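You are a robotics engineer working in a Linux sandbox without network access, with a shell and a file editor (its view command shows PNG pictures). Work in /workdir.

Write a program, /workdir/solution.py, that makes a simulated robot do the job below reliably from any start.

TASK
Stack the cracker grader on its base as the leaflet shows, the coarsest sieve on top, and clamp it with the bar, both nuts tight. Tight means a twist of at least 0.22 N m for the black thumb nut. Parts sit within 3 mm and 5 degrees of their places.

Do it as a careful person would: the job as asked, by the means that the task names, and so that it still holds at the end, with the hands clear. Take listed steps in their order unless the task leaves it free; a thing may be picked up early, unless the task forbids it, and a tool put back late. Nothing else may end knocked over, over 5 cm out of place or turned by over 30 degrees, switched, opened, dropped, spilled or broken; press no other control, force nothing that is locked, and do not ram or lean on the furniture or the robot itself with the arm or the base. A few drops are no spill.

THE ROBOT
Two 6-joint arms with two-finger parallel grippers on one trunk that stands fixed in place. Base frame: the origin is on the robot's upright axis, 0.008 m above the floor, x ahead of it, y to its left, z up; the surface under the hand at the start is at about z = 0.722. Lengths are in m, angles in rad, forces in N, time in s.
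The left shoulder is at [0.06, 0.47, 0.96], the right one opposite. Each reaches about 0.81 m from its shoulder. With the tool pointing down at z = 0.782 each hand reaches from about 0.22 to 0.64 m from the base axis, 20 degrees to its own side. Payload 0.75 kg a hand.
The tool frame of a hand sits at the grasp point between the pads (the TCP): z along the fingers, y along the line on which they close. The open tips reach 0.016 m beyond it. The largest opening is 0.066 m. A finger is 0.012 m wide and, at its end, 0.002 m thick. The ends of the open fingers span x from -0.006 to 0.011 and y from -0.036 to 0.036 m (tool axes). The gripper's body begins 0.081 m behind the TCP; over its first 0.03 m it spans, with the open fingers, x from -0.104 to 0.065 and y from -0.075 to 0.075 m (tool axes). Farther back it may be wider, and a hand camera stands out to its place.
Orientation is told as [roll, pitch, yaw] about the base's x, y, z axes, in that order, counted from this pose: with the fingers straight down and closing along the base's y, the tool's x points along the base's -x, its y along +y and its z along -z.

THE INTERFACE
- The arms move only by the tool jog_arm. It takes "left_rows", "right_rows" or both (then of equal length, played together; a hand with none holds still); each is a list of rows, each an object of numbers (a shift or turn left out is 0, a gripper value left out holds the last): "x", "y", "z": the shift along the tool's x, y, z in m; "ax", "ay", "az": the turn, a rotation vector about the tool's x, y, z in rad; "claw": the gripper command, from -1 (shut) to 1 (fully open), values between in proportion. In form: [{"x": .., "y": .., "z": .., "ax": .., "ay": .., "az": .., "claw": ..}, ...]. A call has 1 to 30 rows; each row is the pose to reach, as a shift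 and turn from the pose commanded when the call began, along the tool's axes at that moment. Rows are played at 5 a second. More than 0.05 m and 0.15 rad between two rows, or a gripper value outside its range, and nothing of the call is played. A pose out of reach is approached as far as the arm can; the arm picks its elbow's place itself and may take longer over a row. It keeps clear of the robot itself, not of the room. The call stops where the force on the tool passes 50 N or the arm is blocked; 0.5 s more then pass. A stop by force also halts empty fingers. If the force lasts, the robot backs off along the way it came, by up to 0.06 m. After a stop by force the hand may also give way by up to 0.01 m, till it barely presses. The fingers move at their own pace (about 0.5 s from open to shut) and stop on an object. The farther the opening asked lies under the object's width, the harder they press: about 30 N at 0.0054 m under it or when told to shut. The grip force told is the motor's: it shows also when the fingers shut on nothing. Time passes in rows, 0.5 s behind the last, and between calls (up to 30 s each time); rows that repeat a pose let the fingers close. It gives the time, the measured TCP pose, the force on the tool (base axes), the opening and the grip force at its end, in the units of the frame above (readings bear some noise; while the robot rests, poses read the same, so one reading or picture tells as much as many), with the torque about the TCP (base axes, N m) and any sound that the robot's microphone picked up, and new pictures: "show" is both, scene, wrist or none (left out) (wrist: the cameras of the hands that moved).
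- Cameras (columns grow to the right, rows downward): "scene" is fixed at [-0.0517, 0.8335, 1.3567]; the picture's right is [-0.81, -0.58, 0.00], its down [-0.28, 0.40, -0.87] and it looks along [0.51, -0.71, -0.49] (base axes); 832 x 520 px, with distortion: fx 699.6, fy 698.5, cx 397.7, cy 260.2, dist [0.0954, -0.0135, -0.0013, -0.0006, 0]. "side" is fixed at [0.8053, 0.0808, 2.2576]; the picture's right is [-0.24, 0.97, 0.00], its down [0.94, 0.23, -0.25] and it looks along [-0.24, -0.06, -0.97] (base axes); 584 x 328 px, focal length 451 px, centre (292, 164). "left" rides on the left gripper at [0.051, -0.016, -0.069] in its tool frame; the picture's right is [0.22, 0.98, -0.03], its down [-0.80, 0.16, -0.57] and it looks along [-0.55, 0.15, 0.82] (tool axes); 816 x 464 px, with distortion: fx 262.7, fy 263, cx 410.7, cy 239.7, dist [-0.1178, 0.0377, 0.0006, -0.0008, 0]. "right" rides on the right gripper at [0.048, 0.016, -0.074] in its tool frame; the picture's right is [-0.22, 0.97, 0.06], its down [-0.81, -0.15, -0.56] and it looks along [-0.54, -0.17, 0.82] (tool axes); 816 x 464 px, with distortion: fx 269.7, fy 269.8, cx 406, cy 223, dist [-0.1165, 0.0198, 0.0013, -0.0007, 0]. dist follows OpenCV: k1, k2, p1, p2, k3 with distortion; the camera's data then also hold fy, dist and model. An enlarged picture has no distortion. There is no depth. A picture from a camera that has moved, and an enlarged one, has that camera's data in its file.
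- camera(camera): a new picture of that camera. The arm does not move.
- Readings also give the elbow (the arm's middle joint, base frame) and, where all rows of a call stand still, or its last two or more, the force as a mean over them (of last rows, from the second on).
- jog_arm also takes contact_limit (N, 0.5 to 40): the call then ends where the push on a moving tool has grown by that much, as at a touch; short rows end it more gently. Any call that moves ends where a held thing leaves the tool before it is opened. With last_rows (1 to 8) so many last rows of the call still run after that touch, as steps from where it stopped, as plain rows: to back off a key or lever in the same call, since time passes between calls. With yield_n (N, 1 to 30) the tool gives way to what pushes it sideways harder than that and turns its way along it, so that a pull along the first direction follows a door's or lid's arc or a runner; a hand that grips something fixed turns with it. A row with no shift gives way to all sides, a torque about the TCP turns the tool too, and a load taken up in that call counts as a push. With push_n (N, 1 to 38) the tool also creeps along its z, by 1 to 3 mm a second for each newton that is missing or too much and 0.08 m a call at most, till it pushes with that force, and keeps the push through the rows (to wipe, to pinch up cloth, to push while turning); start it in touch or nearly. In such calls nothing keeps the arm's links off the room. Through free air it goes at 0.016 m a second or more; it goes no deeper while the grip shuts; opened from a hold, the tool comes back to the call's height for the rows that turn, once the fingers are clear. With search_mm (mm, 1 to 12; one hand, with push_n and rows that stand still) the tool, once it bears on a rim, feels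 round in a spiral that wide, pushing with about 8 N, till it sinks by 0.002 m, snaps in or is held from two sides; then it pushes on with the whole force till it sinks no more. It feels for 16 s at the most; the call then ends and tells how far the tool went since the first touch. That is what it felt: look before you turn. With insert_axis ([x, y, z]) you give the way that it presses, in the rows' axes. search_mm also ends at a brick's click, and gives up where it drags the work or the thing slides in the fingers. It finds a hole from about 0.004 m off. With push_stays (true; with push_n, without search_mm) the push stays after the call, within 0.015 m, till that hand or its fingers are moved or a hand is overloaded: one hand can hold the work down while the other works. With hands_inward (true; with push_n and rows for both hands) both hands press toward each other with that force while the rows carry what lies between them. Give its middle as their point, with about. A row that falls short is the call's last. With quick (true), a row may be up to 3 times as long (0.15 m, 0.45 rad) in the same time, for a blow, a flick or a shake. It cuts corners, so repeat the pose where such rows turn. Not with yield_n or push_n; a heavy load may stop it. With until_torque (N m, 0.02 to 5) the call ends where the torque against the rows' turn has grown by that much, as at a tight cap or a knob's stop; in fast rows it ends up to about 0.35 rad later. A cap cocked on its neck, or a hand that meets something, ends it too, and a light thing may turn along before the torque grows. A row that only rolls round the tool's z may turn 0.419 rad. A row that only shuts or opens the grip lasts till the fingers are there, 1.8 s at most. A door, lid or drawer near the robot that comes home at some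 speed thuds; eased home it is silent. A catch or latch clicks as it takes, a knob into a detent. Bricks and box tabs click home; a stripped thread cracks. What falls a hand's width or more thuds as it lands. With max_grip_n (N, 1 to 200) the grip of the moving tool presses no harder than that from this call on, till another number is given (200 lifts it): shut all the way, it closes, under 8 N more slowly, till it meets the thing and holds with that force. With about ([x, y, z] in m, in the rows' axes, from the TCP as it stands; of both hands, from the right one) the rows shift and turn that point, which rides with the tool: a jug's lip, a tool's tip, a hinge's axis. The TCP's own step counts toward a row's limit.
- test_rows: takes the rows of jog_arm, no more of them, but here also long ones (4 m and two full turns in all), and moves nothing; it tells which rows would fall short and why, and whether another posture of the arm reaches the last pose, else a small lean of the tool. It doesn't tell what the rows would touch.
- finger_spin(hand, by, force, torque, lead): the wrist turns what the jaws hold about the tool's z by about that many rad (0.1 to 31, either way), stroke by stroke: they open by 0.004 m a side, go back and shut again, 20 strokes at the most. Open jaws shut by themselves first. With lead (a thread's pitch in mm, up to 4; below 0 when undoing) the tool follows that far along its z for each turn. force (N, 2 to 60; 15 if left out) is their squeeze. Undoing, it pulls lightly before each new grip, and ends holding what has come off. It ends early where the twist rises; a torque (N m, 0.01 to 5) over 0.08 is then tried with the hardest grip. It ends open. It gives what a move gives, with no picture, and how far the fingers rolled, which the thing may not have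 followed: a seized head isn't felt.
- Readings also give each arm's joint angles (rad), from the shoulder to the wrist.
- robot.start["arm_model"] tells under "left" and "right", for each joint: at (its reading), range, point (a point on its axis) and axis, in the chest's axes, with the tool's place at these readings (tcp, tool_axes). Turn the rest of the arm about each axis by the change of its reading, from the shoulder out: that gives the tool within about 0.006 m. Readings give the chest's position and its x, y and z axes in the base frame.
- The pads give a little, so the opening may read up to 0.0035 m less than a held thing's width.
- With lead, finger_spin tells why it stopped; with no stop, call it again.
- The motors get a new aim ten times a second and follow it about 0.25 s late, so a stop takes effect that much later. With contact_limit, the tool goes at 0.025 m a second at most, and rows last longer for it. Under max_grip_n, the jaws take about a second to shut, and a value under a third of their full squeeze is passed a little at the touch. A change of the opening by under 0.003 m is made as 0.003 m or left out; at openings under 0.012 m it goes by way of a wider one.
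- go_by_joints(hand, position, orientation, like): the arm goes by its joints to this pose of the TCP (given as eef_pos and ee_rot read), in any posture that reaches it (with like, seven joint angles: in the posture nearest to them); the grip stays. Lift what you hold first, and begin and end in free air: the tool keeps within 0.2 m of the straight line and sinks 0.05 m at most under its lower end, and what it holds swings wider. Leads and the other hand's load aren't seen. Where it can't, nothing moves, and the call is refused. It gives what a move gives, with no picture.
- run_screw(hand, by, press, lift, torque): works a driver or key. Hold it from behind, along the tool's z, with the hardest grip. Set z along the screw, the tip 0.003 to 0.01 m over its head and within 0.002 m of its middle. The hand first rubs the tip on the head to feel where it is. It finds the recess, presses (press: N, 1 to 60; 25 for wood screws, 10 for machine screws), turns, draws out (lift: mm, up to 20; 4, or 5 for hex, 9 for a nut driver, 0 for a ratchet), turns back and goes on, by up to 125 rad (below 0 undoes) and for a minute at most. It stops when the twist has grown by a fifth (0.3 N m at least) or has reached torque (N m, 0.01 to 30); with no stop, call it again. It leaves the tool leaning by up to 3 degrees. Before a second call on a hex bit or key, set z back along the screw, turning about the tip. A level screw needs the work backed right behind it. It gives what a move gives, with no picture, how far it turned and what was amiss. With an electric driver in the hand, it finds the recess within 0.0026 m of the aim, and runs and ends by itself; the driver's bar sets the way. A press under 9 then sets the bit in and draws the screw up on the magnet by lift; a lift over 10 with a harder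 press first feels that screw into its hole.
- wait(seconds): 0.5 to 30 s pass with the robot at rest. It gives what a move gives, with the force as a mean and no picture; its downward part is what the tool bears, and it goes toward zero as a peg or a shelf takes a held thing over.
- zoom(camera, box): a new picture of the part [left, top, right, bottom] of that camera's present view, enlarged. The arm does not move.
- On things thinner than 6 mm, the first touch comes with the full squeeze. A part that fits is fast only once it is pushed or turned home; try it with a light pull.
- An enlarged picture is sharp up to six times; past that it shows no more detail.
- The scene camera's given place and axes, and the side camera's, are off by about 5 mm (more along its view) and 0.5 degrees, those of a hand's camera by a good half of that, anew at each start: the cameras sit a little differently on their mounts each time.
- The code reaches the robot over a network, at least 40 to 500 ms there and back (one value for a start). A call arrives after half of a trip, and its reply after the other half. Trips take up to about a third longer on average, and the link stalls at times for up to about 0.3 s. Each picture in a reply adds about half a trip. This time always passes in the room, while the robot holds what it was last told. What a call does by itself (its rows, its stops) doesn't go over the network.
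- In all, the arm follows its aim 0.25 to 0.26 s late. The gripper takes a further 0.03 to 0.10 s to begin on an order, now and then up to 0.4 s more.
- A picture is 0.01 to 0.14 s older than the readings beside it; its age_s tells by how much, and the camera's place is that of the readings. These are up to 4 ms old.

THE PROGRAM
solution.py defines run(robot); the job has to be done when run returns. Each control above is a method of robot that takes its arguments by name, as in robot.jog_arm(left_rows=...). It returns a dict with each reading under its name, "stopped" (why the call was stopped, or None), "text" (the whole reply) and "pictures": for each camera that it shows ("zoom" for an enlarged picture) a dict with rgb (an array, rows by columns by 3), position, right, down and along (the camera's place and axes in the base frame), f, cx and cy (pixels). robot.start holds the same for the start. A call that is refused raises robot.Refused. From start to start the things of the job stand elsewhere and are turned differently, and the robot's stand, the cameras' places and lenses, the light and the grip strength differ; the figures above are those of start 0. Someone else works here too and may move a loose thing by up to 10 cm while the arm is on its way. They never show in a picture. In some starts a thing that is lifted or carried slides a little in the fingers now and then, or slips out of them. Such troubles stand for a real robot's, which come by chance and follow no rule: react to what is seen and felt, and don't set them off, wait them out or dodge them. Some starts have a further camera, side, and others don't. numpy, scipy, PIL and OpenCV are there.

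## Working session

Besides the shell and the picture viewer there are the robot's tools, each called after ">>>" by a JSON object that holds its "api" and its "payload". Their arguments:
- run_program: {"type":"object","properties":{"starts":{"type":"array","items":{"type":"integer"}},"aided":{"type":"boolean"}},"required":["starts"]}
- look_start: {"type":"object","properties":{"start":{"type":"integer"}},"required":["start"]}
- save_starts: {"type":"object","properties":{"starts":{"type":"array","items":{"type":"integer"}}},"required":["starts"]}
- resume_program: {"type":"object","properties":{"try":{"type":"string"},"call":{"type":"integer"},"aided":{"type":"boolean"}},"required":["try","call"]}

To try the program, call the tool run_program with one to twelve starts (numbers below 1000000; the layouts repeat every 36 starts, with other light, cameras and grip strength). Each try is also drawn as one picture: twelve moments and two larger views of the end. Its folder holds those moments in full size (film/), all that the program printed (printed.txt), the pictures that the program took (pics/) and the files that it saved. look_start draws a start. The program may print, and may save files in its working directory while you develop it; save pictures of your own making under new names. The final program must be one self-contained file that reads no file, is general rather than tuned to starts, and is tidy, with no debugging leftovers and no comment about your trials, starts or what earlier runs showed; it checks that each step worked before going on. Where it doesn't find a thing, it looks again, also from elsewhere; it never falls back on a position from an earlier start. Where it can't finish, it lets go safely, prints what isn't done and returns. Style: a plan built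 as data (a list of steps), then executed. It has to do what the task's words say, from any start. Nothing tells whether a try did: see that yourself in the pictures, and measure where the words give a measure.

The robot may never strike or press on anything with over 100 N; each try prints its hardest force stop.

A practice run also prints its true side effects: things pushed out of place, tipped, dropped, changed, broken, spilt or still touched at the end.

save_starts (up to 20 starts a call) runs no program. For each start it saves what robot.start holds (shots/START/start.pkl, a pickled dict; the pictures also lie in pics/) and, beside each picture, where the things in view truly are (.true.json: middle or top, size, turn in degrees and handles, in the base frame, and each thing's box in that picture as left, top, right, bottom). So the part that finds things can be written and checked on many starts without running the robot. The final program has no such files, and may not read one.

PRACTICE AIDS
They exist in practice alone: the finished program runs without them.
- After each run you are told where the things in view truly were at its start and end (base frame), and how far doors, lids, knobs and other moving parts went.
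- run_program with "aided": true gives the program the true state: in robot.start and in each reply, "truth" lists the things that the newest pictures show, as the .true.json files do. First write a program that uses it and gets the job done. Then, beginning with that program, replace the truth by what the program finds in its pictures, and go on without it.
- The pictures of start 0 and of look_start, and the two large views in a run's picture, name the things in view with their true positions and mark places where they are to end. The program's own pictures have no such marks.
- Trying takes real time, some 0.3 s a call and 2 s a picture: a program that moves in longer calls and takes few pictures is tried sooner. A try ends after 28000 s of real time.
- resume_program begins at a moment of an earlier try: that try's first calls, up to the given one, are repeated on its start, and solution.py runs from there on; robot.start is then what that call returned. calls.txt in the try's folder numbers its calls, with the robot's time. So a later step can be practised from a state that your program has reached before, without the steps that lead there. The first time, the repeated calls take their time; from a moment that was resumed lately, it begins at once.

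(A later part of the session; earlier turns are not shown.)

```bash
cd /workdir && cat src/a_geometry.py src/b_arm.py src/d_shapes.py; cat dev/off.py; cat dev/lg dev/sm dev/mk
```

```text
"""Stack the cracker grader in the leaflet's order, lay the bar on it and tighten both nuts.

The arms first calibrate themselves from their hand cameras. Every part is then found by
fitting its outline to the pictures, and every step of the plan is checked the same way.
Lengths are in m and angles in rad; a pose is a 4 x 4 matrix in the base frame.
"""
import contextlib
import copy
import itertools
from collections import namedtuple

import cv2
import numpy as np
from scipy import linalg, ndimage, signal, sparse
from scipy.sparse.csgraph import connected_components, dijkstra
from scipy.spatial.transform import Rotation

MM = 0.001
DEG = np.pi / 180
X, Y, Z = np.eye(3)
FINGERS_DOWN = np.diag([-1.0, 1.0, -1.0])


class Trouble(Exception):
    """A step did not work as planned."""


# ---------------------------------------------------------------- geometry

def norm(v):
    return np.linalg.norm(v, axis=-1)


def unit(v):
    return v / np.maximum(norm(v), 1e-12)[..., None]


def wrap(angle, period=2 * np.pi):
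    return (angle + period / 2) % period - period / 2


def rot(vector):
    vector = np.array(vector, float)
    return Rotation.from_rotvec(vector.reshape(-1, 3)).as_matrix().reshape(vector.shape + (3,))


def about(axis, angle):
    return rot(np.multiply.outer(angle, axis))


def frame(turn=np.eye(3), shift=(0, 0, 0)):
    pose = np.zeros(np.broadcast_shapes(np.shape(turn)[:-2], np.shape(shift)[:-1]) + (4, 4))
    pose[..., :3, :3], pose[..., :3, 3], pose[..., 3, 3] = turn, shift, 1
    return pose


def inv(pose):
    return np.linalg.inv(pose)


def carry(pose, points):
    """Points given in the frame `pose`, in the frame that holds it."""
    points = np.asarray(points, float)
    if points.ndim == 1:
        return pose[..., :3, :3] @ points + pose[..., :3, 3]
    return points @ np.swapaxes(pose[..., :3, :3], -1, -2) + pose[..., None, :3, 3]


def raised(pose, height):
    return frame(shift=np.multiply.outer(height, Z)) @ pose


def nudged(pose, step):
    """The pose shifted by step[:3] and turned about its own origin by step[3:]."""
    return frame(rot(step[..., 3:]) @ pose[..., :3, :3], pose[..., :3, 3] + step[..., :3])


def step_to(pose, goal):
    """The step that nudges `pose` onto `goal`."""
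    turn = goal[..., :3, :3] @ np.swapaxes(pose[..., :3, :3], -1, -2)
    return np.concatenate([goal[..., :3, 3] - pose[..., :3, 3], Rotation.from_matrix(turn).as_rotvec()], -1)


def tilt_of(pose):
    return np.arccos(np.clip(pose[..., 2, 2], -1, 1))


def yaw_of(pose):
    return np.arctan2(pose[..., 1, 0], pose[..., 0, 0])


def heading(angle):
    return np.stack([np.cos(angle), np.sin(angle), np.zeros_like(angle)], -1)


def grid(*axes):
    return np.array(list(itertools.product(*axes)), float)
# ---------------------------------------------------------------- the arms

# Corners of one finger: x, y beyond half of the opening, z (tool axes).
FINGER = MM * np.array([(-3, 0, 16), (10, 0, 16), (-3, 3, 16), (10, 3, 16), (-19, 20, -25), (21, 20, -25),
                        (-28, 8, -48), (28, 8, -48), (-28, 25, -48), (28, 25, -48),
                        (-22, 8, -80), (22, 8, -80), (-22, 28, -80), (22, 28, -80)])
# Balls (x, y, z, radius) that fill one finger, and the rest of the hand.
FINGER_BALLS = MM * np.array([(-1, 1.5, 14, 2), (3.5, 1.5, 14, 2), (8, 1.5, 14, 2), (-1, 4.5, 7, 4), (8, 4.5, 7, 4),
                              (-4, 8, -3, 5.5), (8, 8, -3, 5.5), (-8, 11, -15, 7), (10, 11, -15, 7),
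                              (-13, 14, -30, 9), (14, 14, -30, 9), (-18, 16, -48, 11), (18, 16, -48, 11),
                              (0, 16, -52, 11), (-11, 18, -68, 13), (11, 18, -68, 13)])
BODY_BALLS = MM * np.array([(x, y, -88, 17) for x in (-8, 8) for y in range(-64, 65, 16)]
                           + [(30, 0, -88, 20), (53, -10, -80, 19), (53, 10, -80, 19), (-14, 0, -118, 36),
                              (-55, 0, -128, 22), (-90, -10, -120, 27), (-90, 10, -120, 27),
                              (-14, 0, -160, 38), (0, 0, -200, 38)])
FINGERTIP = MM * np.array([3.5, 0, 16])
WIDEST = 0.066
FULL_SQUEEZE = 200


class Arm:
    """One arm: kinematics, calibration, and motion that makes up for its joints' friction.

    Postures are six angles: waist, upper arm from upright, elbow bend, and the wrist's roll, pitch
    and roll. `read` is the posture that the motors tell; the true one lies `offset` from it.
    """

    def __init__(self, robot, name):
        start, model = robot.start, robot.start["arm_model"][name]
        self.robot, self.name = robot, name
        shoulder, elbow, wrist = np.array(model["point"])[[1, 3, 5]]
        self.shoulder, self.side = shoulder + start["chest position"], np.sign(shoulder[1])
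        self.upper, self.fore, self.hand = norm(elbow - shoulder), norm(wrist - elbow), norm(model["tcp"] - wrist)
        crank = np.arccos((elbow - shoulder)[2] / self.upper) * np.sign((elbow - shoulder)[:2] @ (wrist - shoulder)[:2])
        self.limits = np.array(model["range"])[[0, 1, 3, 4, 5, 6]] + [0.12, -0.12]
        self.limits[1:3] += np.array([[1], [-1]]) * (crank - model["at"][1])
        self.limits[2, 0], self.limits[4, 0] = 0.38, 0.3
        self.offset, self.held, self.squeeze = np.zeros(6), None, FULL_SQUEEZE
        self.take(start)
        self.aim = self.read.copy()
        self.way, self.lag_change = np.zeros(6), np.zeros((2, 6))
        self.told_mount = inv(self.fk(self.read)) @ told_camera_pose(start["pictures"][name])
        self.mount = self.told_mount

    def fk(self, q, joints=False):
        q = np.asarray(q)
        waist = about(Z, q[..., 0])
        forearm = waist @ about(Y, q[..., 1] + q[..., 2])
        tool = forearm @ about(Z, q[..., 3]) @ about(Y, q[..., 4]) @ about(Z, q[..., 5])
        elbow = self.shoulder + self.upper * (waist @ about(Y, q[..., 1]))[..., 2]
        wrist = elbow + self.fore * forearm[..., 2]
        pose = frame(tool, wrist + self.hand * tool[..., 2])
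        return (pose, elbow, wrist) if joints else pose

    def ik(self, pose):
        """The posture for a pose; beyond the arm's reach it is stretched out toward it."""
        d = pose[..., :3, 3] - self.hand * pose[..., :3, 2] - self.shoulder
        waist = np.arctan2(d[..., 1], d[..., 0])
        bend = np.arccos(np.clip((norm(d) ** 2 - self.upper ** 2 - self.fore ** 2) / (2 * self.upper * self.fore), -1, 1))
        lift = np.arctan2(norm(d[..., :2]), d[..., 2]) - np.arctan2(self.fore * np.sin(bend),
                                                                    self.upper + self.fore * np.cos(bend))
        m = about(Y, -lift - bend) @ about(Z, -waist) @ pose[..., :3, :3]
        return np.stack([waist, lift, bend, np.arctan2(m[..., 1, 2], m[..., 0, 2]),
                         np.arccos(np.clip(m[..., 2, 2], -1, 1)), np.arctan2(m[..., 2, 1], -m[..., 2, 0])], -1)

    def slack(self, q):
        """How far a posture lies within the joints' limits."""
        return np.minimum(q - self.limits[:, 0], self.limits[:, 1] - q).min(-1)

    def jacobian(self, q, point=np.eye(4)):
        """How a frame that rides on the tool shifts and turns with each joint."""
        return step_to(self.fk(q) @ point, self.fk(q + 1e-5 * np.eye(6)) @ point).T / 1e-5

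    def balls(self, q, opening):
        """Centres and radii of balls that fill the fingers, the hand and the forearm."""
        pose, elbow, wrist = self.fk(q, joints=True)
        finger = FINGER_BALLS + [0, opening / 2, 0, 0]
        local = np.vstack([finger, finger * [1, -1, 1, 1], BODY_BALLS])
        forearm = wrist[..., None, :] + np.linspace(0.12, 1, 8)[:, None] * (elbow - wrist)[..., None, :]
        return np.concatenate([carry(pose, local[:, :3]), forearm], -2), np.r_[local[:, 3], np.full(8, 0.04)]

    @property
    def q(self):
        return self.read + self.offset

    @property
    def pose(self):
        return self.fk(self.q)

    def take(self, reply):
        turn = Rotation.from_euler("xyz", reply[self.name + "_ee_rot"]).as_matrix() @ FINGERS_DOWN
        self.read = self.ik(frame(turn, reply[self.name + "_eef_pos"]))
        self.opening = reply[self.name + "_grip_width"]
        self.reply = reply

    def hold(self, thing):
        """Note that the fingers hold this thing now, or nothing."""
        (thing or self.held).ride_on(thing and self)
        self.held = thing

    def aim_anew(self):
        """Command the present posture outright, so that the rows start from a known pose."""
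        self.aim, self.way = self.read + self.lag(self.read, 0), np.zeros(6)
        pose = self.fk(self.aim)
        angles = Rotation.from_matrix(pose[:3, :3] @ FINGERS_DOWN).as_euler("xyz")
        self.take(self.robot.go_by_joints(hand=self.name, position=pose[:3, 3].tolist(), orientation=angles.tolist(),
                                          like=list(self.reply[self.name + "_joint angles"])))

    def lag(self, q, way):
        """How far the aim has to lead each joint while it turns that way."""
        lever = 0.6 * np.sin(q[1]) + 0.4 * np.sin(q[1] + q[2])
        rising = np.array([0.002, 0.018 - 0.012 * lever, 0.007, -0.002, 0.003, 0.005]) + self.lag_change[0]
        falling = np.array([-0.002, -0.008 - 0.028 * lever, -0.007, -0.009, -0.005, -0.002]) + self.lag_change[1]
        return (rising + falling) / 2 + way * (rising - falling) / 2

    def send(self, aims, opening=None):
        """Play a list of aimed postures, each in as few rows as it needs."""
        aims = np.vstack([self.aim, aims])
        steps = step_to(self.fk(aims[:-1]), self.fk(aims[1:]))
        counts = np.maximum(norm(steps[:, :3]) / 0.045, norm(steps[:, 3:]) / 0.135).astype(int)
        aims = np.vstack([np.linspace(a, b, count + 2)[1:] for a, b, count in zip(aims, aims[1:], counts)])
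        claw = {} if opening is None else {"claw": float(np.clip(2 * opening / WIDEST - 1, -1, 1))}
        for first in range(0, len(aims), 30):
            batch = np.array(aims[first:first + 30])
            steps = step_to(np.eye(4), inv(self.fk(self.aim)) @ self.fk(batch))
            rows = [dict(zip(("x", "y", "z", "ax", "ay", "az"), map(float, step)), **claw) for step in steps]
            self.take(self.robot.jog_arm(max_grip_n=self.squeeze, **{self.name + "_rows": rows}))
            self.aim = batch[-1]
            if self.reply["stopped"]:
                why = self.reply["stopped"]
                self.aim_anew()
                raise Trouble(f"the {self.name} arm stopped: {why}")

    def follow(self, postures, speed=1.0, learn=True, opening=None):
        """Go through true postures; `learn` when the way ends in free air, where the lag can be told."""
        corners = np.vstack([self.q, postures]) - self.offset
        fine = np.vstack([np.linspace(a, b, 12)[1:] for a, b in zip(corners, corners[1:])])
        fine = np.vstack([corners[0], fine])
        steps = step_to(self.fk(fine[:-1]), self.fk(fine[1:]))
        pace = np.max([norm(steps[:, :3]) / 0.026, norm(steps[:, 3:]) / 0.08, abs(np.diff(fine, axis=0)).max(1) / 0.1], 0)
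        clock = np.r_[0, np.cumsum(pace / np.repeat(speed * np.ones(len(corners) - 1), 11) + 1e-9)]
        phase = np.linspace(0, 1, int(clock[-1]) + 2)[1:]
        ticks = clock[-1] * (phase - 0.35 * np.sin(2 * np.pi * phase) / (2 * np.pi))
        aims, last, run = [self.aim] * (opening is not None), corners[0], np.zeros(6)
        for q in np.array([np.interp(ticks, clock, column) for column in fine.T]).T:
            way = np.where(abs(q - last) > 3e-4, np.sign(q - last), self.way)
            run = np.where(way == self.way, run, 0) + abs(q - last)
            self.way, last = way, q
            aims.append(q + self.lag(q, way))
        self.send(aims + aims[-1:] * (opening is None), opening)
        if learn:
            self.learn(run > 0.01)

    def learn(self, moved):
        """Correct the lag of the joints that have just moved from where they came to rest."""
        miss = np.clip(self.aim - self.read - self.lag(self.read, self.way), -0.01, 0.01) * moved
        self.lag_change += miss * np.where(np.array([[1], [-1]]) == self.way, 0.7, 0.5)
        self.lag_change = np.clip(self.lag_change, -0.03, 0.03)

    def glide(self, goal, speed=0.3, learn=True):
        """Take the tool to a pose in a straight line."""
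        path = self.ik(nudged(self.pose, np.linspace(0, 1, 7)[1:, None] * step_to(self.pose, goal)))
        if self.slack(path).min() < -0.1 or abs(np.diff(np.vstack([self.q, path]), axis=0)).max() > 1:
            raise Trouble(f"the {self.name} arm cannot reach")
        self.follow(path, speed, learn)

    def settle(self, goal, within, tries):
        """Bring the tool, or the thing that it holds, onto `goal` by small corrections; gives how far off it stays."""
        point, span = (self.held.own, max(0.7 * self.held.radius, 0.03)) if self.held else (np.eye(4), 0.03)
        weight = np.array([1, 1, 0.6, span, span, 0.01 if self.held and self.held.shape.round else span])
        for _ in range(tries):
            miss = step_to(self.pose @ point, goal) * weight
            if norm(miss) < within:
                break
            jacobian = self.jacobian(self.q, point) * weight[:, None]
            options = []
            for used in grid(*[(0, 1)] * 6)[1:]:
                change = np.linalg.lstsq(jacobian * used, miss, rcond=None)[0] * used
                reverses = (change * self.way < 0) @ np.array([0.3, 1.5, 0.6, 0.3, 0.4, 0.1])
                options.append((norm(miss - jacobian @ change) + (0.03 * used.sum() + 0.3 * reverses) * within, change))
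            change = min(options, key=lambda option: option[0])[1]
            way = np.where(change != 0, np.sign(change), self.way)
            across = np.maximum(way * (self.read + self.lag(self.read, way) - self.aim), 0) * way * (change != 0)
            before, self.way = self.read, way
            a0=self.aim#DBG
            self.send([self.aim + 0.85 * change + 0.7 * across])
            NOTE(self.name,before,a0,self.aim,self.read,change,self.lag(before,way),step_to(goal,self.pose@point))#DBG
            self.learn((self.read - before) * way > 0.0025)
        return norm(step_to(self.pose @ point, goal) * weight)

    def open_to(self, opening):
        self.send([self.aim], opening)

    def ease(self):
        """Stop pressing on whatever the tool touches."""
        self.way = np.zeros(6)
        self.send([self.read + self.lag(self.read, 0)])


def told_camera_pose(picture):
    u, _, v = np.linalg.svd(np.array([picture["right"], picture["down"], picture["along"]], float).T)
    return frame(u @ v, picture["position"])
# ---------------------------------------------------------------- the parts' shapes

class Shape:
    """A part at nominal size, in mm, upright with the middle of its foot at the origin.

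    Solids: tubes (x, inner radius, outer radius, foot, top) and boxes (half length, half width, foot, top).
    Edges that show: circles (x, radius, z), sides of cylinders (x, radius, foot, top), and level
    rectangles (half length, half width, z). It is looked for by its level edges at the height `face`, and
    told from other things by its colour on the first of its `swatches`, circles (radius, z); a second one is for comparison.
    """

    def __init__(self, tubes=(), boxes=(), circles=(), sides=(), rectangles=(), face=0, swatches=()):
        self.face, self.swatches = face * MM, swatches
        self.tubes, self.boxes, self.circles, self.sides, self.rectangles = (
            MM * np.array(rows, float).reshape(-1, width)
            for rows, width in zip((tubes, boxes, circles, sides, rectangles), (5, 4, 3, 4, 3)))
        self.height = max(np.r_[self.tubes[:, 4], self.boxes[:, 3]])
        self.radius = max(np.r_[self.tubes[:, 2], norm(self.boxes[:, :2])])
        self.round = not len(self.boxes)
        self.freedom = np.array([1, 1, 1, 1, 1, not self.round, 1])

    def edges(self, eye):
        """Points on the edges as seen from `eye`, and the edges' directions there."""
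        points, directions = [], []

        def line(a, b):
            along = (np.arange(count := int(norm(b - a) / 0.007) + 4) + 1) / (count + 1)
            points.append(a + along[:, None] * (b - a))
            directions.append(np.tile(unit(b - a), (count, 1)))

        for x, radius, z in self.circles:
            angles = np.linspace(0, 2 * np.pi, int(14 + 750 * radius), endpoint=False)
            points.append(radius * heading(angles) + [x, 0, z])
            directions.append(heading(angles + np.pi / 2))
        for x, radius, foot, top in self.sides:
            for way in (1, -1):
                angle = np.arctan2(eye[1], eye[0] - x) + way * np.arccos(min(1, radius / norm(eye[:2] - [x, 0])))
                line(*(radius * heading(angle) + [[x, 0, foot], [x, 0, top]]))
        for corner in self.rectangles:
            corners = corner * np.array([(1, 1, 1), (-1, 1, 1), (-1, -1, 1), (1, -1, 1), (1, 1, 1)])
            for a, b in zip(corners, corners[1:]):
                line(a, b)
        return np.vstack(points), np.vstack(directions)

    def hides(self, eye, points, grown):
        """Whether the solids, grown by that much, lie between the eye and each point."""
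        ray = eye - points + 1e-9
        hidden = np.zeros(len(points), bool)

        def between(axes, low, high):
            a, b = (low - grown - points[:, axes]) / ray[:, axes], (high + grown - points[:, axes]) / ray[:, axes]
            return np.maximum(np.minimum(a, b).max(1), 0), np.minimum(np.maximum(a, b).min(1), 1)

        for x, inner, outer, foot, top in self.tubes:
            enter, leave = between([2], foot, top)
            start = points[:, :2] - [x, 0]
            closest = np.clip(-np.sum(start * ray[:, :2], 1) / norm(ray[:, :2]) ** 2, enter, leave)
            radii = norm(start + np.array([enter, leave, closest])[..., None] * ray[:, :2])
            hidden |= (enter < leave) & (radii[2] < outer + grown) & (radii.max(0) > inner - grown)
        for length, width, foot, top in self.boxes:
            enter, leave = between([0, 1, 2], np.array([-length, -width, foot]), np.array([length, width, top]))
            hidden |= enter < leave
        return hidden

    def distance(self, points):
        """Signed distance from points to the solids."""
        def outside(*excess):
            return np.sqrt(sum(np.maximum(e, 0) ** 2 for e in excess)) + np.minimum(np.max(excess, 0), 0)

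        x, y, z = np.moveaxis(points, -1, 0)
        found = [outside(abs(x) - length, abs(y) - width, np.maximum(foot - z, z - top))
                 for length, width, foot, top in self.boxes]
        for middle, inner, outer, foot, top in self.tubes:
            radius = np.hypot(x - middle, y)
            found.append(outside(np.maximum(radius - outer, (inner or -1) - radius), np.maximum(foot - z, z - top)))
        return np.min(found, 0)


def on_posts(*rows):
    return [(x,) + row for x in (POST, -POST) for row in rows]


POST = 84.15
RING_WALL = [(0, 59.5, 65.9, 44, 50.2), (0, 61, 65.9, 44, 51.6)]
RING_EDGES = [(0, 59.5, 44.6), (0, 59.6, 50.2), (0, 65.9, 44.3), (0, 65.9, 51.6)]
RING = Shape(tubes=RING_WALL, circles=RING_EDGES, face=50, swatches=[(63, 51.6), (42, 44.3)])
BASE = Shape(tubes=RING_WALL + on_posts((0, 6.5, 44, 183.7), (0, 3.7, 183, 205.8)), boxes=[(100, 75, 0, 44.3)],
             circles=RING_EDGES + on_posts((6.5, 183.7), (2.9, 205.8)), sides=on_posts((6.5, 46, 183), (3.75, 184, 205)),
             face=50)
WALL = [(0, 59.6, 62.5, 7, 34), (0, 61, 62.5, 7, 35)]
RIM = dict(circles=[(0, 62.55, 35), (0, 59.65, 34), (0, 62.65, 7)], sides=[(0, 62.5, 7, 35)], face=35,
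           swatches=[(59.6, 25)])
SIEVE = Shape(tubes=WALL + [(0, 55, 58.6, 0, 7)], **RIM)
PAN = Shape(tubes=WALL + [(0, 0, 58.6, 0, 7)], **RIM)
LID = Shape(tubes=[(0, 0, 58.6, 0, 7), (0, 0, 62.5, 7, 9), (0, 0, 15, 9, 24.9)],
            circles=[(0, 62.65, 7), (0, 62.35, 8.8), (0, 14.9, 9.7), (0, 14.9, 24.8)], sides=[(0, 14.9, 10, 25)], face=9,
            swatches=[(7, 25), (50, 9.5)])
BAR = Shape(boxes=[(99.8, 12.9, 0, 12)], circles=on_posts((4.8, 12)), rectangles=[(99.8, 12.8, 12), (99.8, 12.9, 0.1)],
            face=12)
NUT = Shape(tubes=[(0, 4.3, 14.7, 3, 13), (0, 4.3, 9, 0, 3)], sides=[(0, 14.8, 3, 13)],
            circles=[(0, 9.1, 0), (0, 14.7, 3), (0, 14.7, 13), (0, 4.3, 13)], face=12, swatches=[(9, 13), (30, 0)])


class Thing:
    """A part of the grader and where it is believed to be. It may ride on a carrier, a hand or the base;
    `own` is its pose in the carrier's frame."""

    def __init__(self, name, shape, pose=None, scale=1.0, colour="pale"):
        self.name, self.shape, self.own, self.scale, self.colour, self.carrier = name, shape, pose, scale, colour, None

    @property
    def pose(self):
        return self.own if self.carrier is None else self.carrier.pose @ self.own

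    @pose.setter
    def pose(self, pose):
        self.own = pose if self.carrier is None else inv(self.carrier.pose) @ pose

    def ride_on(self, carrier):
        self.carrier, self.pose = carrier, self.pose

    @property
    def place(self):
        return self.pose[:3, 3]

    @property
    def height(self):
        return self.shape.height * self.scale

    @property
    def radius(self):
        return self.shape.radius * self.scale

    @property
    def outline(self):
        return self.edges(self.place + X)[0]

    def local(self, points):
        return (points - self.place) @ self.pose[:3, :3] / self.scale

    def at(self, points):
        """Points of the nominal shape, in mm, in the base frame."""
        return carry(self.pose, np.asarray(points) * MM * self.scale)

    def edges(self, eye):
        points, directions = self.shape.edges(self.local(eye))
        return self.at(points / MM), directions @ self.pose[:3, :3].T

    def distance(self, points):
        return self.shape.distance(self.local(points)) * self.scale


def hidden_by(things, balls, eye, points, own=None):
    """Which points the things, or the balls of the arms, hide from the eye."""
    hidden = np.zeros(len(points), bool)
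    for thing in things:
        ends = points if thing is own else points + 4 * MM * unit(eye - points)
        hidden |= thing.shape.hides(thing.local(eye), thing.local(ends), (-0.3 if thing is own else 0.5) * MM)
    for centres, radii in balls:
        lines = unit(points - eye)
        along = np.clip(lines @ (centres - eye).T, 0, norm(points - eye)[:, None] - 3 * MM)
        hidden |= (norm(eye + along[..., None] * lines[:, None] - centres) < 1.15 * radii + MM).any(1)
    return hidden
import sys,time; sys.path.insert(0,'/workdir/dev')
from replay import *
from mont import mont
import build
exec(build.source()); exec(open('/workdir/dev/rec.py').read()); exec(open('/workdir/dev/tools.py').read())
def rect(t,v,side,r0,r1,z0,z1,k=24,cx=0):
    e=t.local(v.pose[:3,3])/MM-[cx,0,0]; rr=np.arange(r0,r1,1/k); zz=np.arange(z1,z0,-1/k)
    a=np.arctan2(e[1],e[0])+side*np.arccos(rr/norm(e[:2]))
    P=t.at((heading(a)*rr[:,None])[None]+Z*zz[:,None,None]+[cx,0,0])
    im=((cv2.remap(v.rgb,v.project(P).astype(np.float32),None,cv2.INTER_CUBIC)[...,::-1]/255.)**0.6*255).astype(np.uint8).copy()
    st=1 if k>15 else 2 if k>7 else 5
    for r in range(r0,r1,st):
        for z in range(z0,z1,st): cv2.circle(im,((r-r0)*k,(z1-z)*k),2 if r%5==0 and z%5==0 else 1,(0,255,255),-1)
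        if r%(2*st)==0: cv2.putText(im,str(r),((r-r0)*k-8,12),0,.4,(0,0,255))
    for z in range(z0,z1,2*st): cv2.putText(im,str(z),(2,(z1-z)*k+4),0,.4,(0,0,255))
    return im
STARTS=sorted(int(os.path.basename(f)[:-4]) for f in glob.glob('/workdir/cache/*.pkl'))
def cached(s): return restore(f'/workdir/cache/{s}.pkl',None)
def cached(s):
    r=restore(f'/workdir/cache/{s}.pkl',None)
    for v in r[1]: v.free=v.past_fingers(.0015)>0
    return r
def near(truth,p):
    t=min([t for t in truth if t['name'] in SH],key=lambda t:norm(np.array(t['centre'][:2])-p[:2]))
    d=norm(np.array(t['centre'][:2])-p[:2]); return (t['name'].replace('grader ','').replace('black thumb ','')[:7] if d<.02 else '-')
import json
def shot_room(s):
    T={}
    for k in (s,s+36,s+72):
      for f in glob.glob(f'/workdir/shots/{k}/pics/*.true.json'):
        j=json.load(open(f)); j=j if isinstance(j,list) else j.get('things')
        for t in j:
            if 'centre' in t: T.setdefault((t['name'],round(t['centre'][0]*50+t['centre'][1]*31) if 'nut' in t['name'] else 0),t)
    class Rb: start=pickle.load(open(f'/workdir/shots/{s}/start.pkl','rb'))
    arms=[Arm(Rb,h) for h in('left','right')]
    for a in arms: a.read=on_side(a,REST)
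    room=true_room(arms,list(T.values())); room.table-=.008
    for t in T.values():
        if t['name']=='grader leaflet':
            F=frame(about(Z,t['yaw']*DEG),t['centre'])@frame(about(X,60*DEG),[0,-.015,0]); room.obstacles.append(Thing('leaflet',Shape(boxes=[(230,175,-60,0)]),F))
    return room
def DRAW(*a): pass
VERB=os.environ.get('V')
def LOG(*a):
    if VERB: print('   ',*a)
def TRUE(t): return ''
def NOTE(*a): pass
def MISS(*a): return ''
STACK=MISS
#!/bin/bash
d=$(ls -d /workdir/runs/$1* | tail -1); grep -v -E "\[0. 0. 0. 0. 0. 0. 0.\]|^settle" $d/log.txt | sed -E 's/ +/ /g; s/\[ /[/g'; tail -1 $d/calls.txt
#!/bin/bash
# sm NNN : summary of a batch
for d in /workdir/runs/$1_*; do echo "== $(basename $d) $(tail -1 $d/calls.txt | cut -d' ' -f1-3) $(grep 'real time' $d/log.txt | cut -d. -f1)"; grep -E "^Trouble|Error|GAVE|tightened|\[call|relay\?|wrench" $d/log.txt | sed -E 's/ +/ /g; s/\[ /[/g' | cut -c1-${2:-170} | head -${3:-14}; grep " base \[" $d/log.txt | grep -v gauge| tail -1 | sed -E 's/.*T\(/  end T(/'; done
#!/bin/bash
# mk [run step]  -> solution.py with harness; prints the call to resume from
cd /workdir; python3 dev/build.py dev/rec.py dev/tools.py dev/dbg.py
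if [ -n "$1" ]; then n=$(grep "^STEP $2 " runs/$1/log.txt | awk '{print $(NF-3)}'); sed -i "s/^RESUME=None/RESUME=('$1',$2,$n)/" solution.py; echo resume $1 call $n; fi
python3 -m py_compile solution.py
```

```bash
cd /workdir && ls runs | tail -8; ls runs/024_start113 | head -60 | tr '\n' ' '; dev/lg 024_start113 | grep -n -E "wrench|twist|tightened|Trouble|base |STEP|step" | tail -70 | cut -c1-220
```

```text
022_start37
023_start37
024_start0
024_start113
024_start153
024_start194
024_start37
024_start76
calls.txt d0060_001.jpg d0064_002.jpg d0067_003.jpg d0072_004.jpg d0074_005.jpg d0078_006.jpg d0096_007.jpg d0101_008.jpg d0106_009.jpg d0109_010.jpg d0118_011.jpg d0122_012.jpg d0126_013.jpg d0141_014.jpg d0146_015.jpg d0154_016.jpg d0157_017.jpg d0160_018.jpg d0164_019.jpg d0175_020.jpg d0179_021.jpg d0182_022.jpg d0187_023.jpg d0189_024.jpg d0193_025.jpg d0208_026.jpg d0215_027.jpg d0218_028.jpg d0221_029.jpg d0227_030.jpg d0230_031.jpg d0234_032.jpg d0248_033.jpg d0255_034.jpg d0258_035.jpg d0261_036.jpg d0264_037.jpg d0267_038.jpg d0273_039.jpg d0286_040.jpg d0291_041.jpg d0307_042.jpg d0312_043.jpg d0317_044.jpg d0320_045.jpg d0325_046.jpg d0327_047.jpg d0335_048.jpg d0351_049.jpg d0356_050.jpg d0364_051.jpg d0369_052.jpg d0372_053.jpg d0374_054.jpg d0386_055.jpg d0390_056.jpg d0393_057.jpg d0398_058.jpg d0400_059.jpg 150: 312 492 gauge lid 0.83 base [0.17 -0.02 -0.1 0.26] miss [0.7 -0.1 -0.6 -0.2 -5.9] TM(1 0 -0.1 t0)
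152:STEP 10 lay the bar over the studs 312 492 cpu 105
160: 335 545 gauge bar 0.93 base [0.05 -0.13 -0.43 -0.18] miss [-1.4 -0.3 29.3 -9.3 14.2 2.7] TM(-2 0 28.8 t0)
172: 351 557 gauge bar 0.93 base [-0.42 0.58 -0.84 0.18] miss [-0.3 -0.6 0.2 -4.4 -0.1 -1.1] TM(-1 0 -0.2 t1)
173: 356 561 gauge bar 0.88 base [0.2 0.1 -0.1 -1.3] miss [-0.9 -0.1 -0.2 -8.6 13.4 1.1] TM(-1 0 -0.2 t0)
175:STEP 11 start the first nut 356 561 cpu 108
199: 408 650 gauge nut 0.94 base [0.9 0.3 0.7 3.6] miss [-0.7 -0.4 7.2 3.3 -1.9] TM(-1 -0 6.7 t0)
206: 418 658 gauge nut 0.93 base [-0.29 0.15 -0.69 0.81] miss [2.3 -1.9 1.9 -2.9 -0.3] TM(2 -1 1.7 t0)
207: 427 680 gauge nut 0.95 base [-0.5 -0.3 0.2 -1.6] miss [0.4 0.6 9.9 -6.7 1.8] TM(0 1 9.7 t0)
215: 443 692 gauge nut 0.95 base [1.4 -0.3 0.2 -5.2] miss [-0.1 0.7 1.5 20.6 10.2] TM(-1 0 1.7 t2)
216: 452 716 gauge nut 0.96 base [0.76 0.44 0.32 0.2 ] miss [0.3 0.6 13.3 -0.3 5.4] TM(0 0 12.7 t1)
224: 461 723 gauge nut 0.93 base [-0.5 0.2 -0.4 1.8] miss [0.2 0.2 0.7 -0.4 -6.4] TM(-1 0 0.7 t0)
225: 461 723 wrench left sweep 170 lean 10 left 45.3
229: 471 747 gauge nut 0.94 base [-0.4 0.1 -0.2 7.6] miss [0.1 0.4 0.1 3.6 0.8] TM(0 -0 -0.3 t0)
230:STEP 12 tighten the first nut 471 747 cpu 120
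231: 477 764 rec base 1 [-0.2 1.3 0.7 -0. -0. -4.4] out 0.42 match 0.87 pale
232: 481 768 rec base 1 [0.36 -0.13 0.2 0. 0. -0.86] out 0.45 match 0.86 pale
234: 482 769 wrench left sweep 280 lean 0 left 42.4
247: 507 925 rec base 1 [0.63 0.36 0. -0. 0. -0.62] out 0.41 match 0.86 pale
254: 516 967 twist 0.07
273: 535 1004 twist 0.36
277: 538 1009 twist 0.23
281: 541 1013 twist 0.40
282: 552 1044 rec base 3 [-5.4 -2.4 -0. -3.6 2.5 -82.8] out 0.26 match 0.93 pale
283: 552 1044 base [489.7 140. 728.2] [0.1 0.16] 113.5 0.9699 T(486 142 832 y-66 t0 s0.968) p(-0.1 -0.0|0 0) m(-0.2 0.2|0 0) f(-0.5 0.4|-1 0) c(-0.1 0.3|0 0) l(0.1 -0.3|1 -1) b(-0.1 -0.7|0 -1)
284: 552 1044 gauge nut 0.93 base [-0.04 -0.18 0.05 -0.7 ] miss [-0.2 -0.2 0.1 1.9 -0.5] TM(0 -0 -0.3 t0)
285: 552 1044 tightened 0.40 gap 0.15 left 0.0 T(453 216 928 y-10 t0) T(486 142 832 y-66 t0 s0.968)
286:STEP 13 start the second nut 552 1044 cpu 126
309: 601 1138 gauge nut 0.96 base [0.6 -0.4 -0.1 1.6] miss [-1.9 -1.4 8.3 9. -1.9] TM(-2 -2 7.7 t0)
317: 610 1144 gauge nut 0.93 base [-0.1 0. 0.1 -1.4] miss [-0.4 1.1 0.7 3.8 -0.1] TM(-0 0 0.7 t0)
318: 610 1144 wrench left sweep 60 lean 23 left 45.5
324: 620 1167 gauge nut 0.95 base [1.2 -2.4 -0.5 9.7] miss [-0.5 1.3 0.1 1.4 -0.1] TM(-0 0 -0.3 t0)
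325:STEP 14 tighten the second nut 620 1167 cpu 136
326: 625 1183 rec base 1 [0.1 1.8 0.8 -0. -0. -2.8] out 0.43 match 0.95 pale
327: 629 1187 rec base 1 [-0. -0.2 0.2 -0. 0. 1.3] out 0.47 match 0.99 pale
329: 632 1189 wrench left sweep 100 lean 37 left 42.4
342: 645 1251 rec base 1 [-1.8 0.4 0. 0. 0. -3. ] out 0.47 match 0.98 pale
355: 658 1312 rec base 1 [-0.3 -0.7 0. -0. -0. -2.5] out 0.47 match 0.98 pale
368: 671 1374 rec base 1 [-1.9 -0. 0. -0. 0. -6.2] out 0.45 match 0.94 pale
380: 682 1419 twist -0.01
396: 697 1447 twist 0.24
400: 700 1452 twist 0.26
404: 703 1456 twist 0.37
406: 705 1461 rec base 1 [0.4 -0.3 0. -0. -0. -7.9] out 0.32 match 0.67 pale
410: 708 1465 twist 0.40
411: 718 1488 rec base 3 [0.5 0.9 0.3 3.1 -0.6 -21.8] out 0.05 match 0.35 pale
412: 718 1488 rec base 3 [22.1 4.5 -0.6 -1.5 -2.3 -133. ] out 0.24 match 0.72 pale
413: 718 1488 base [510. 142.6 728.1] [0.08 0.01] 105.2 0.9699 T(506 144 832 y-83 t0 s0.968) p(-0.5 -0.0|0 1) m(-0.8 0.4|-1 1) f(-0.8 0.6|-1 1) c(-0.4 0.4|0 1) l(-0.2 -0.3|0 0) b(0.6 -0.7|0 -1)
414: 718 1488 gauge nut 0.35 base [0.7 -0.2 0. -5.2] miss [-6.7 -0.9 -0. 1. -12.4] TM(0 1 -0.3 t0)
415: 718 1488 gauge nut 0.48 base [0.4 -0.3 0. -5.4] miss [-8.6 -1.4 0.1 -0.4 -0.9] TM(0 1 -0.3 t0)
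416:Trouble at 'tighten the second nut': the nut and the base are not seen where they should be
418: 739 1546 rec base 3 [-0.1 -0.3 -0.1 -2.1 0.3 1.1] out 0.27 match 0.72 pale
419: 739 1546 base [509.9 142.3 728. ] [0.1 0.13] 105.3 0.9699 T(506 144 832 y-83 t0 s0.968) p(-0.5 0.1|0 1) m(-0.8 0.4|-1 1) f(-0.9 0.7|-1 1) c(-0.4 0.4|0 1) l(-0.2 -0.3|0 0) b(0.7 -0.8|0 -1)
427: 762 1594 gauge nut 0.38 base [-0.9 1.7 0.1 -4. ] miss [4. -3.6 5.3 -52. -47.3] TM(-6 7 -2.3 t5)
428: 762 1594 gauge nut 0.40 base [-0.8 1.6 0.1 -4.3] miss [4.1 -3.8 5.3 -59.7 -49.5] TM(-6 7 -2.3 t5)
429:Trouble at 'tighten the second nut': the nut and the base are not seen where they should be
430: 775 1632 rec base 3 [-1.6 -3. -1.1 -21.6 -0.6 -28.9] out 0.01 match 0.32 pale
431: 775 1632 rec base 3 [-0.4 -15.2 -0.8 -30.3 -1.2 -38. ] out 0.07 match 0.35 pale
434:Trouble at 'tighten the second nut': the left arm stopped: stopped in row 25 (left hand): the force on the tool passed its limit at 50 N (the readings are from after the stop); the commanded pose is now the measured 
443: 790 1691 rec base 3 [1.3 -0.6 0.8 -4.8 9.9 -6. ] out -0.00 match 0.29 pale
444: 790 1691 rec base 3 [8.4 3. 0.5 -6.4 8. -49.2] out 0.02 match 0.29 pale
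450:Trouble at 'tighten the second nut': the left arm stopped: stopped in row 6 (left hand): the force on the tool passed its limit at 52 N (the readings are from after the stop); the commanded pose is now the measured o
459: 806 1749 rec base 3 [2.6 -1.1 -0.2 -11.7 1.8 -2.2] out -0.00 match 0.29 pale
460: 806 1749 rec base 3 [12.7 0.3 0.3 -2.1 -0.5 -8.8] out 0.01 match 0.30 pale
466:Trouble at 'tighten the second nut': the left arm stopped: stopped in row 6 (left hand): the force on the tool passed its limit at 52 N (the readings are from after the stop); the commanded pose is now the measured o
473:Trouble at 'take the hands away': the left arm stopped: stopped in row 6 (left hand): the force on the tool passed its limit at 50 N (the readings are from after the stop); the commanded pose is now the measured one
479:Trouble at 'take the hands away': the left arm stopped: stopped in row 6 (left hand): the force on the tool passed its limit at 50 N (the readings are from after the stop); the commanded pose is now the measured one
485:Trouble at 'take the hands away': the left arm stopped: stopped in row 6 (left hand): the force on the tool passed its limit at 50 N (the readings are from after the stop); the commanded pose is now the measured one
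491:Trouble at 'take the hands away': the left arm stopped: stopped in row 6 (left hand): the force on the tool passed its limit at 51 N (the readings are from after the stop); the commanded pose is now the measured one
497:Trouble at 'take the hands away': the left arm stopped: stopped in row 6 (left hand): the force on the tool passed its limit at 50 N (the readings are from after the stop); the commanded pose is now the measured one
```

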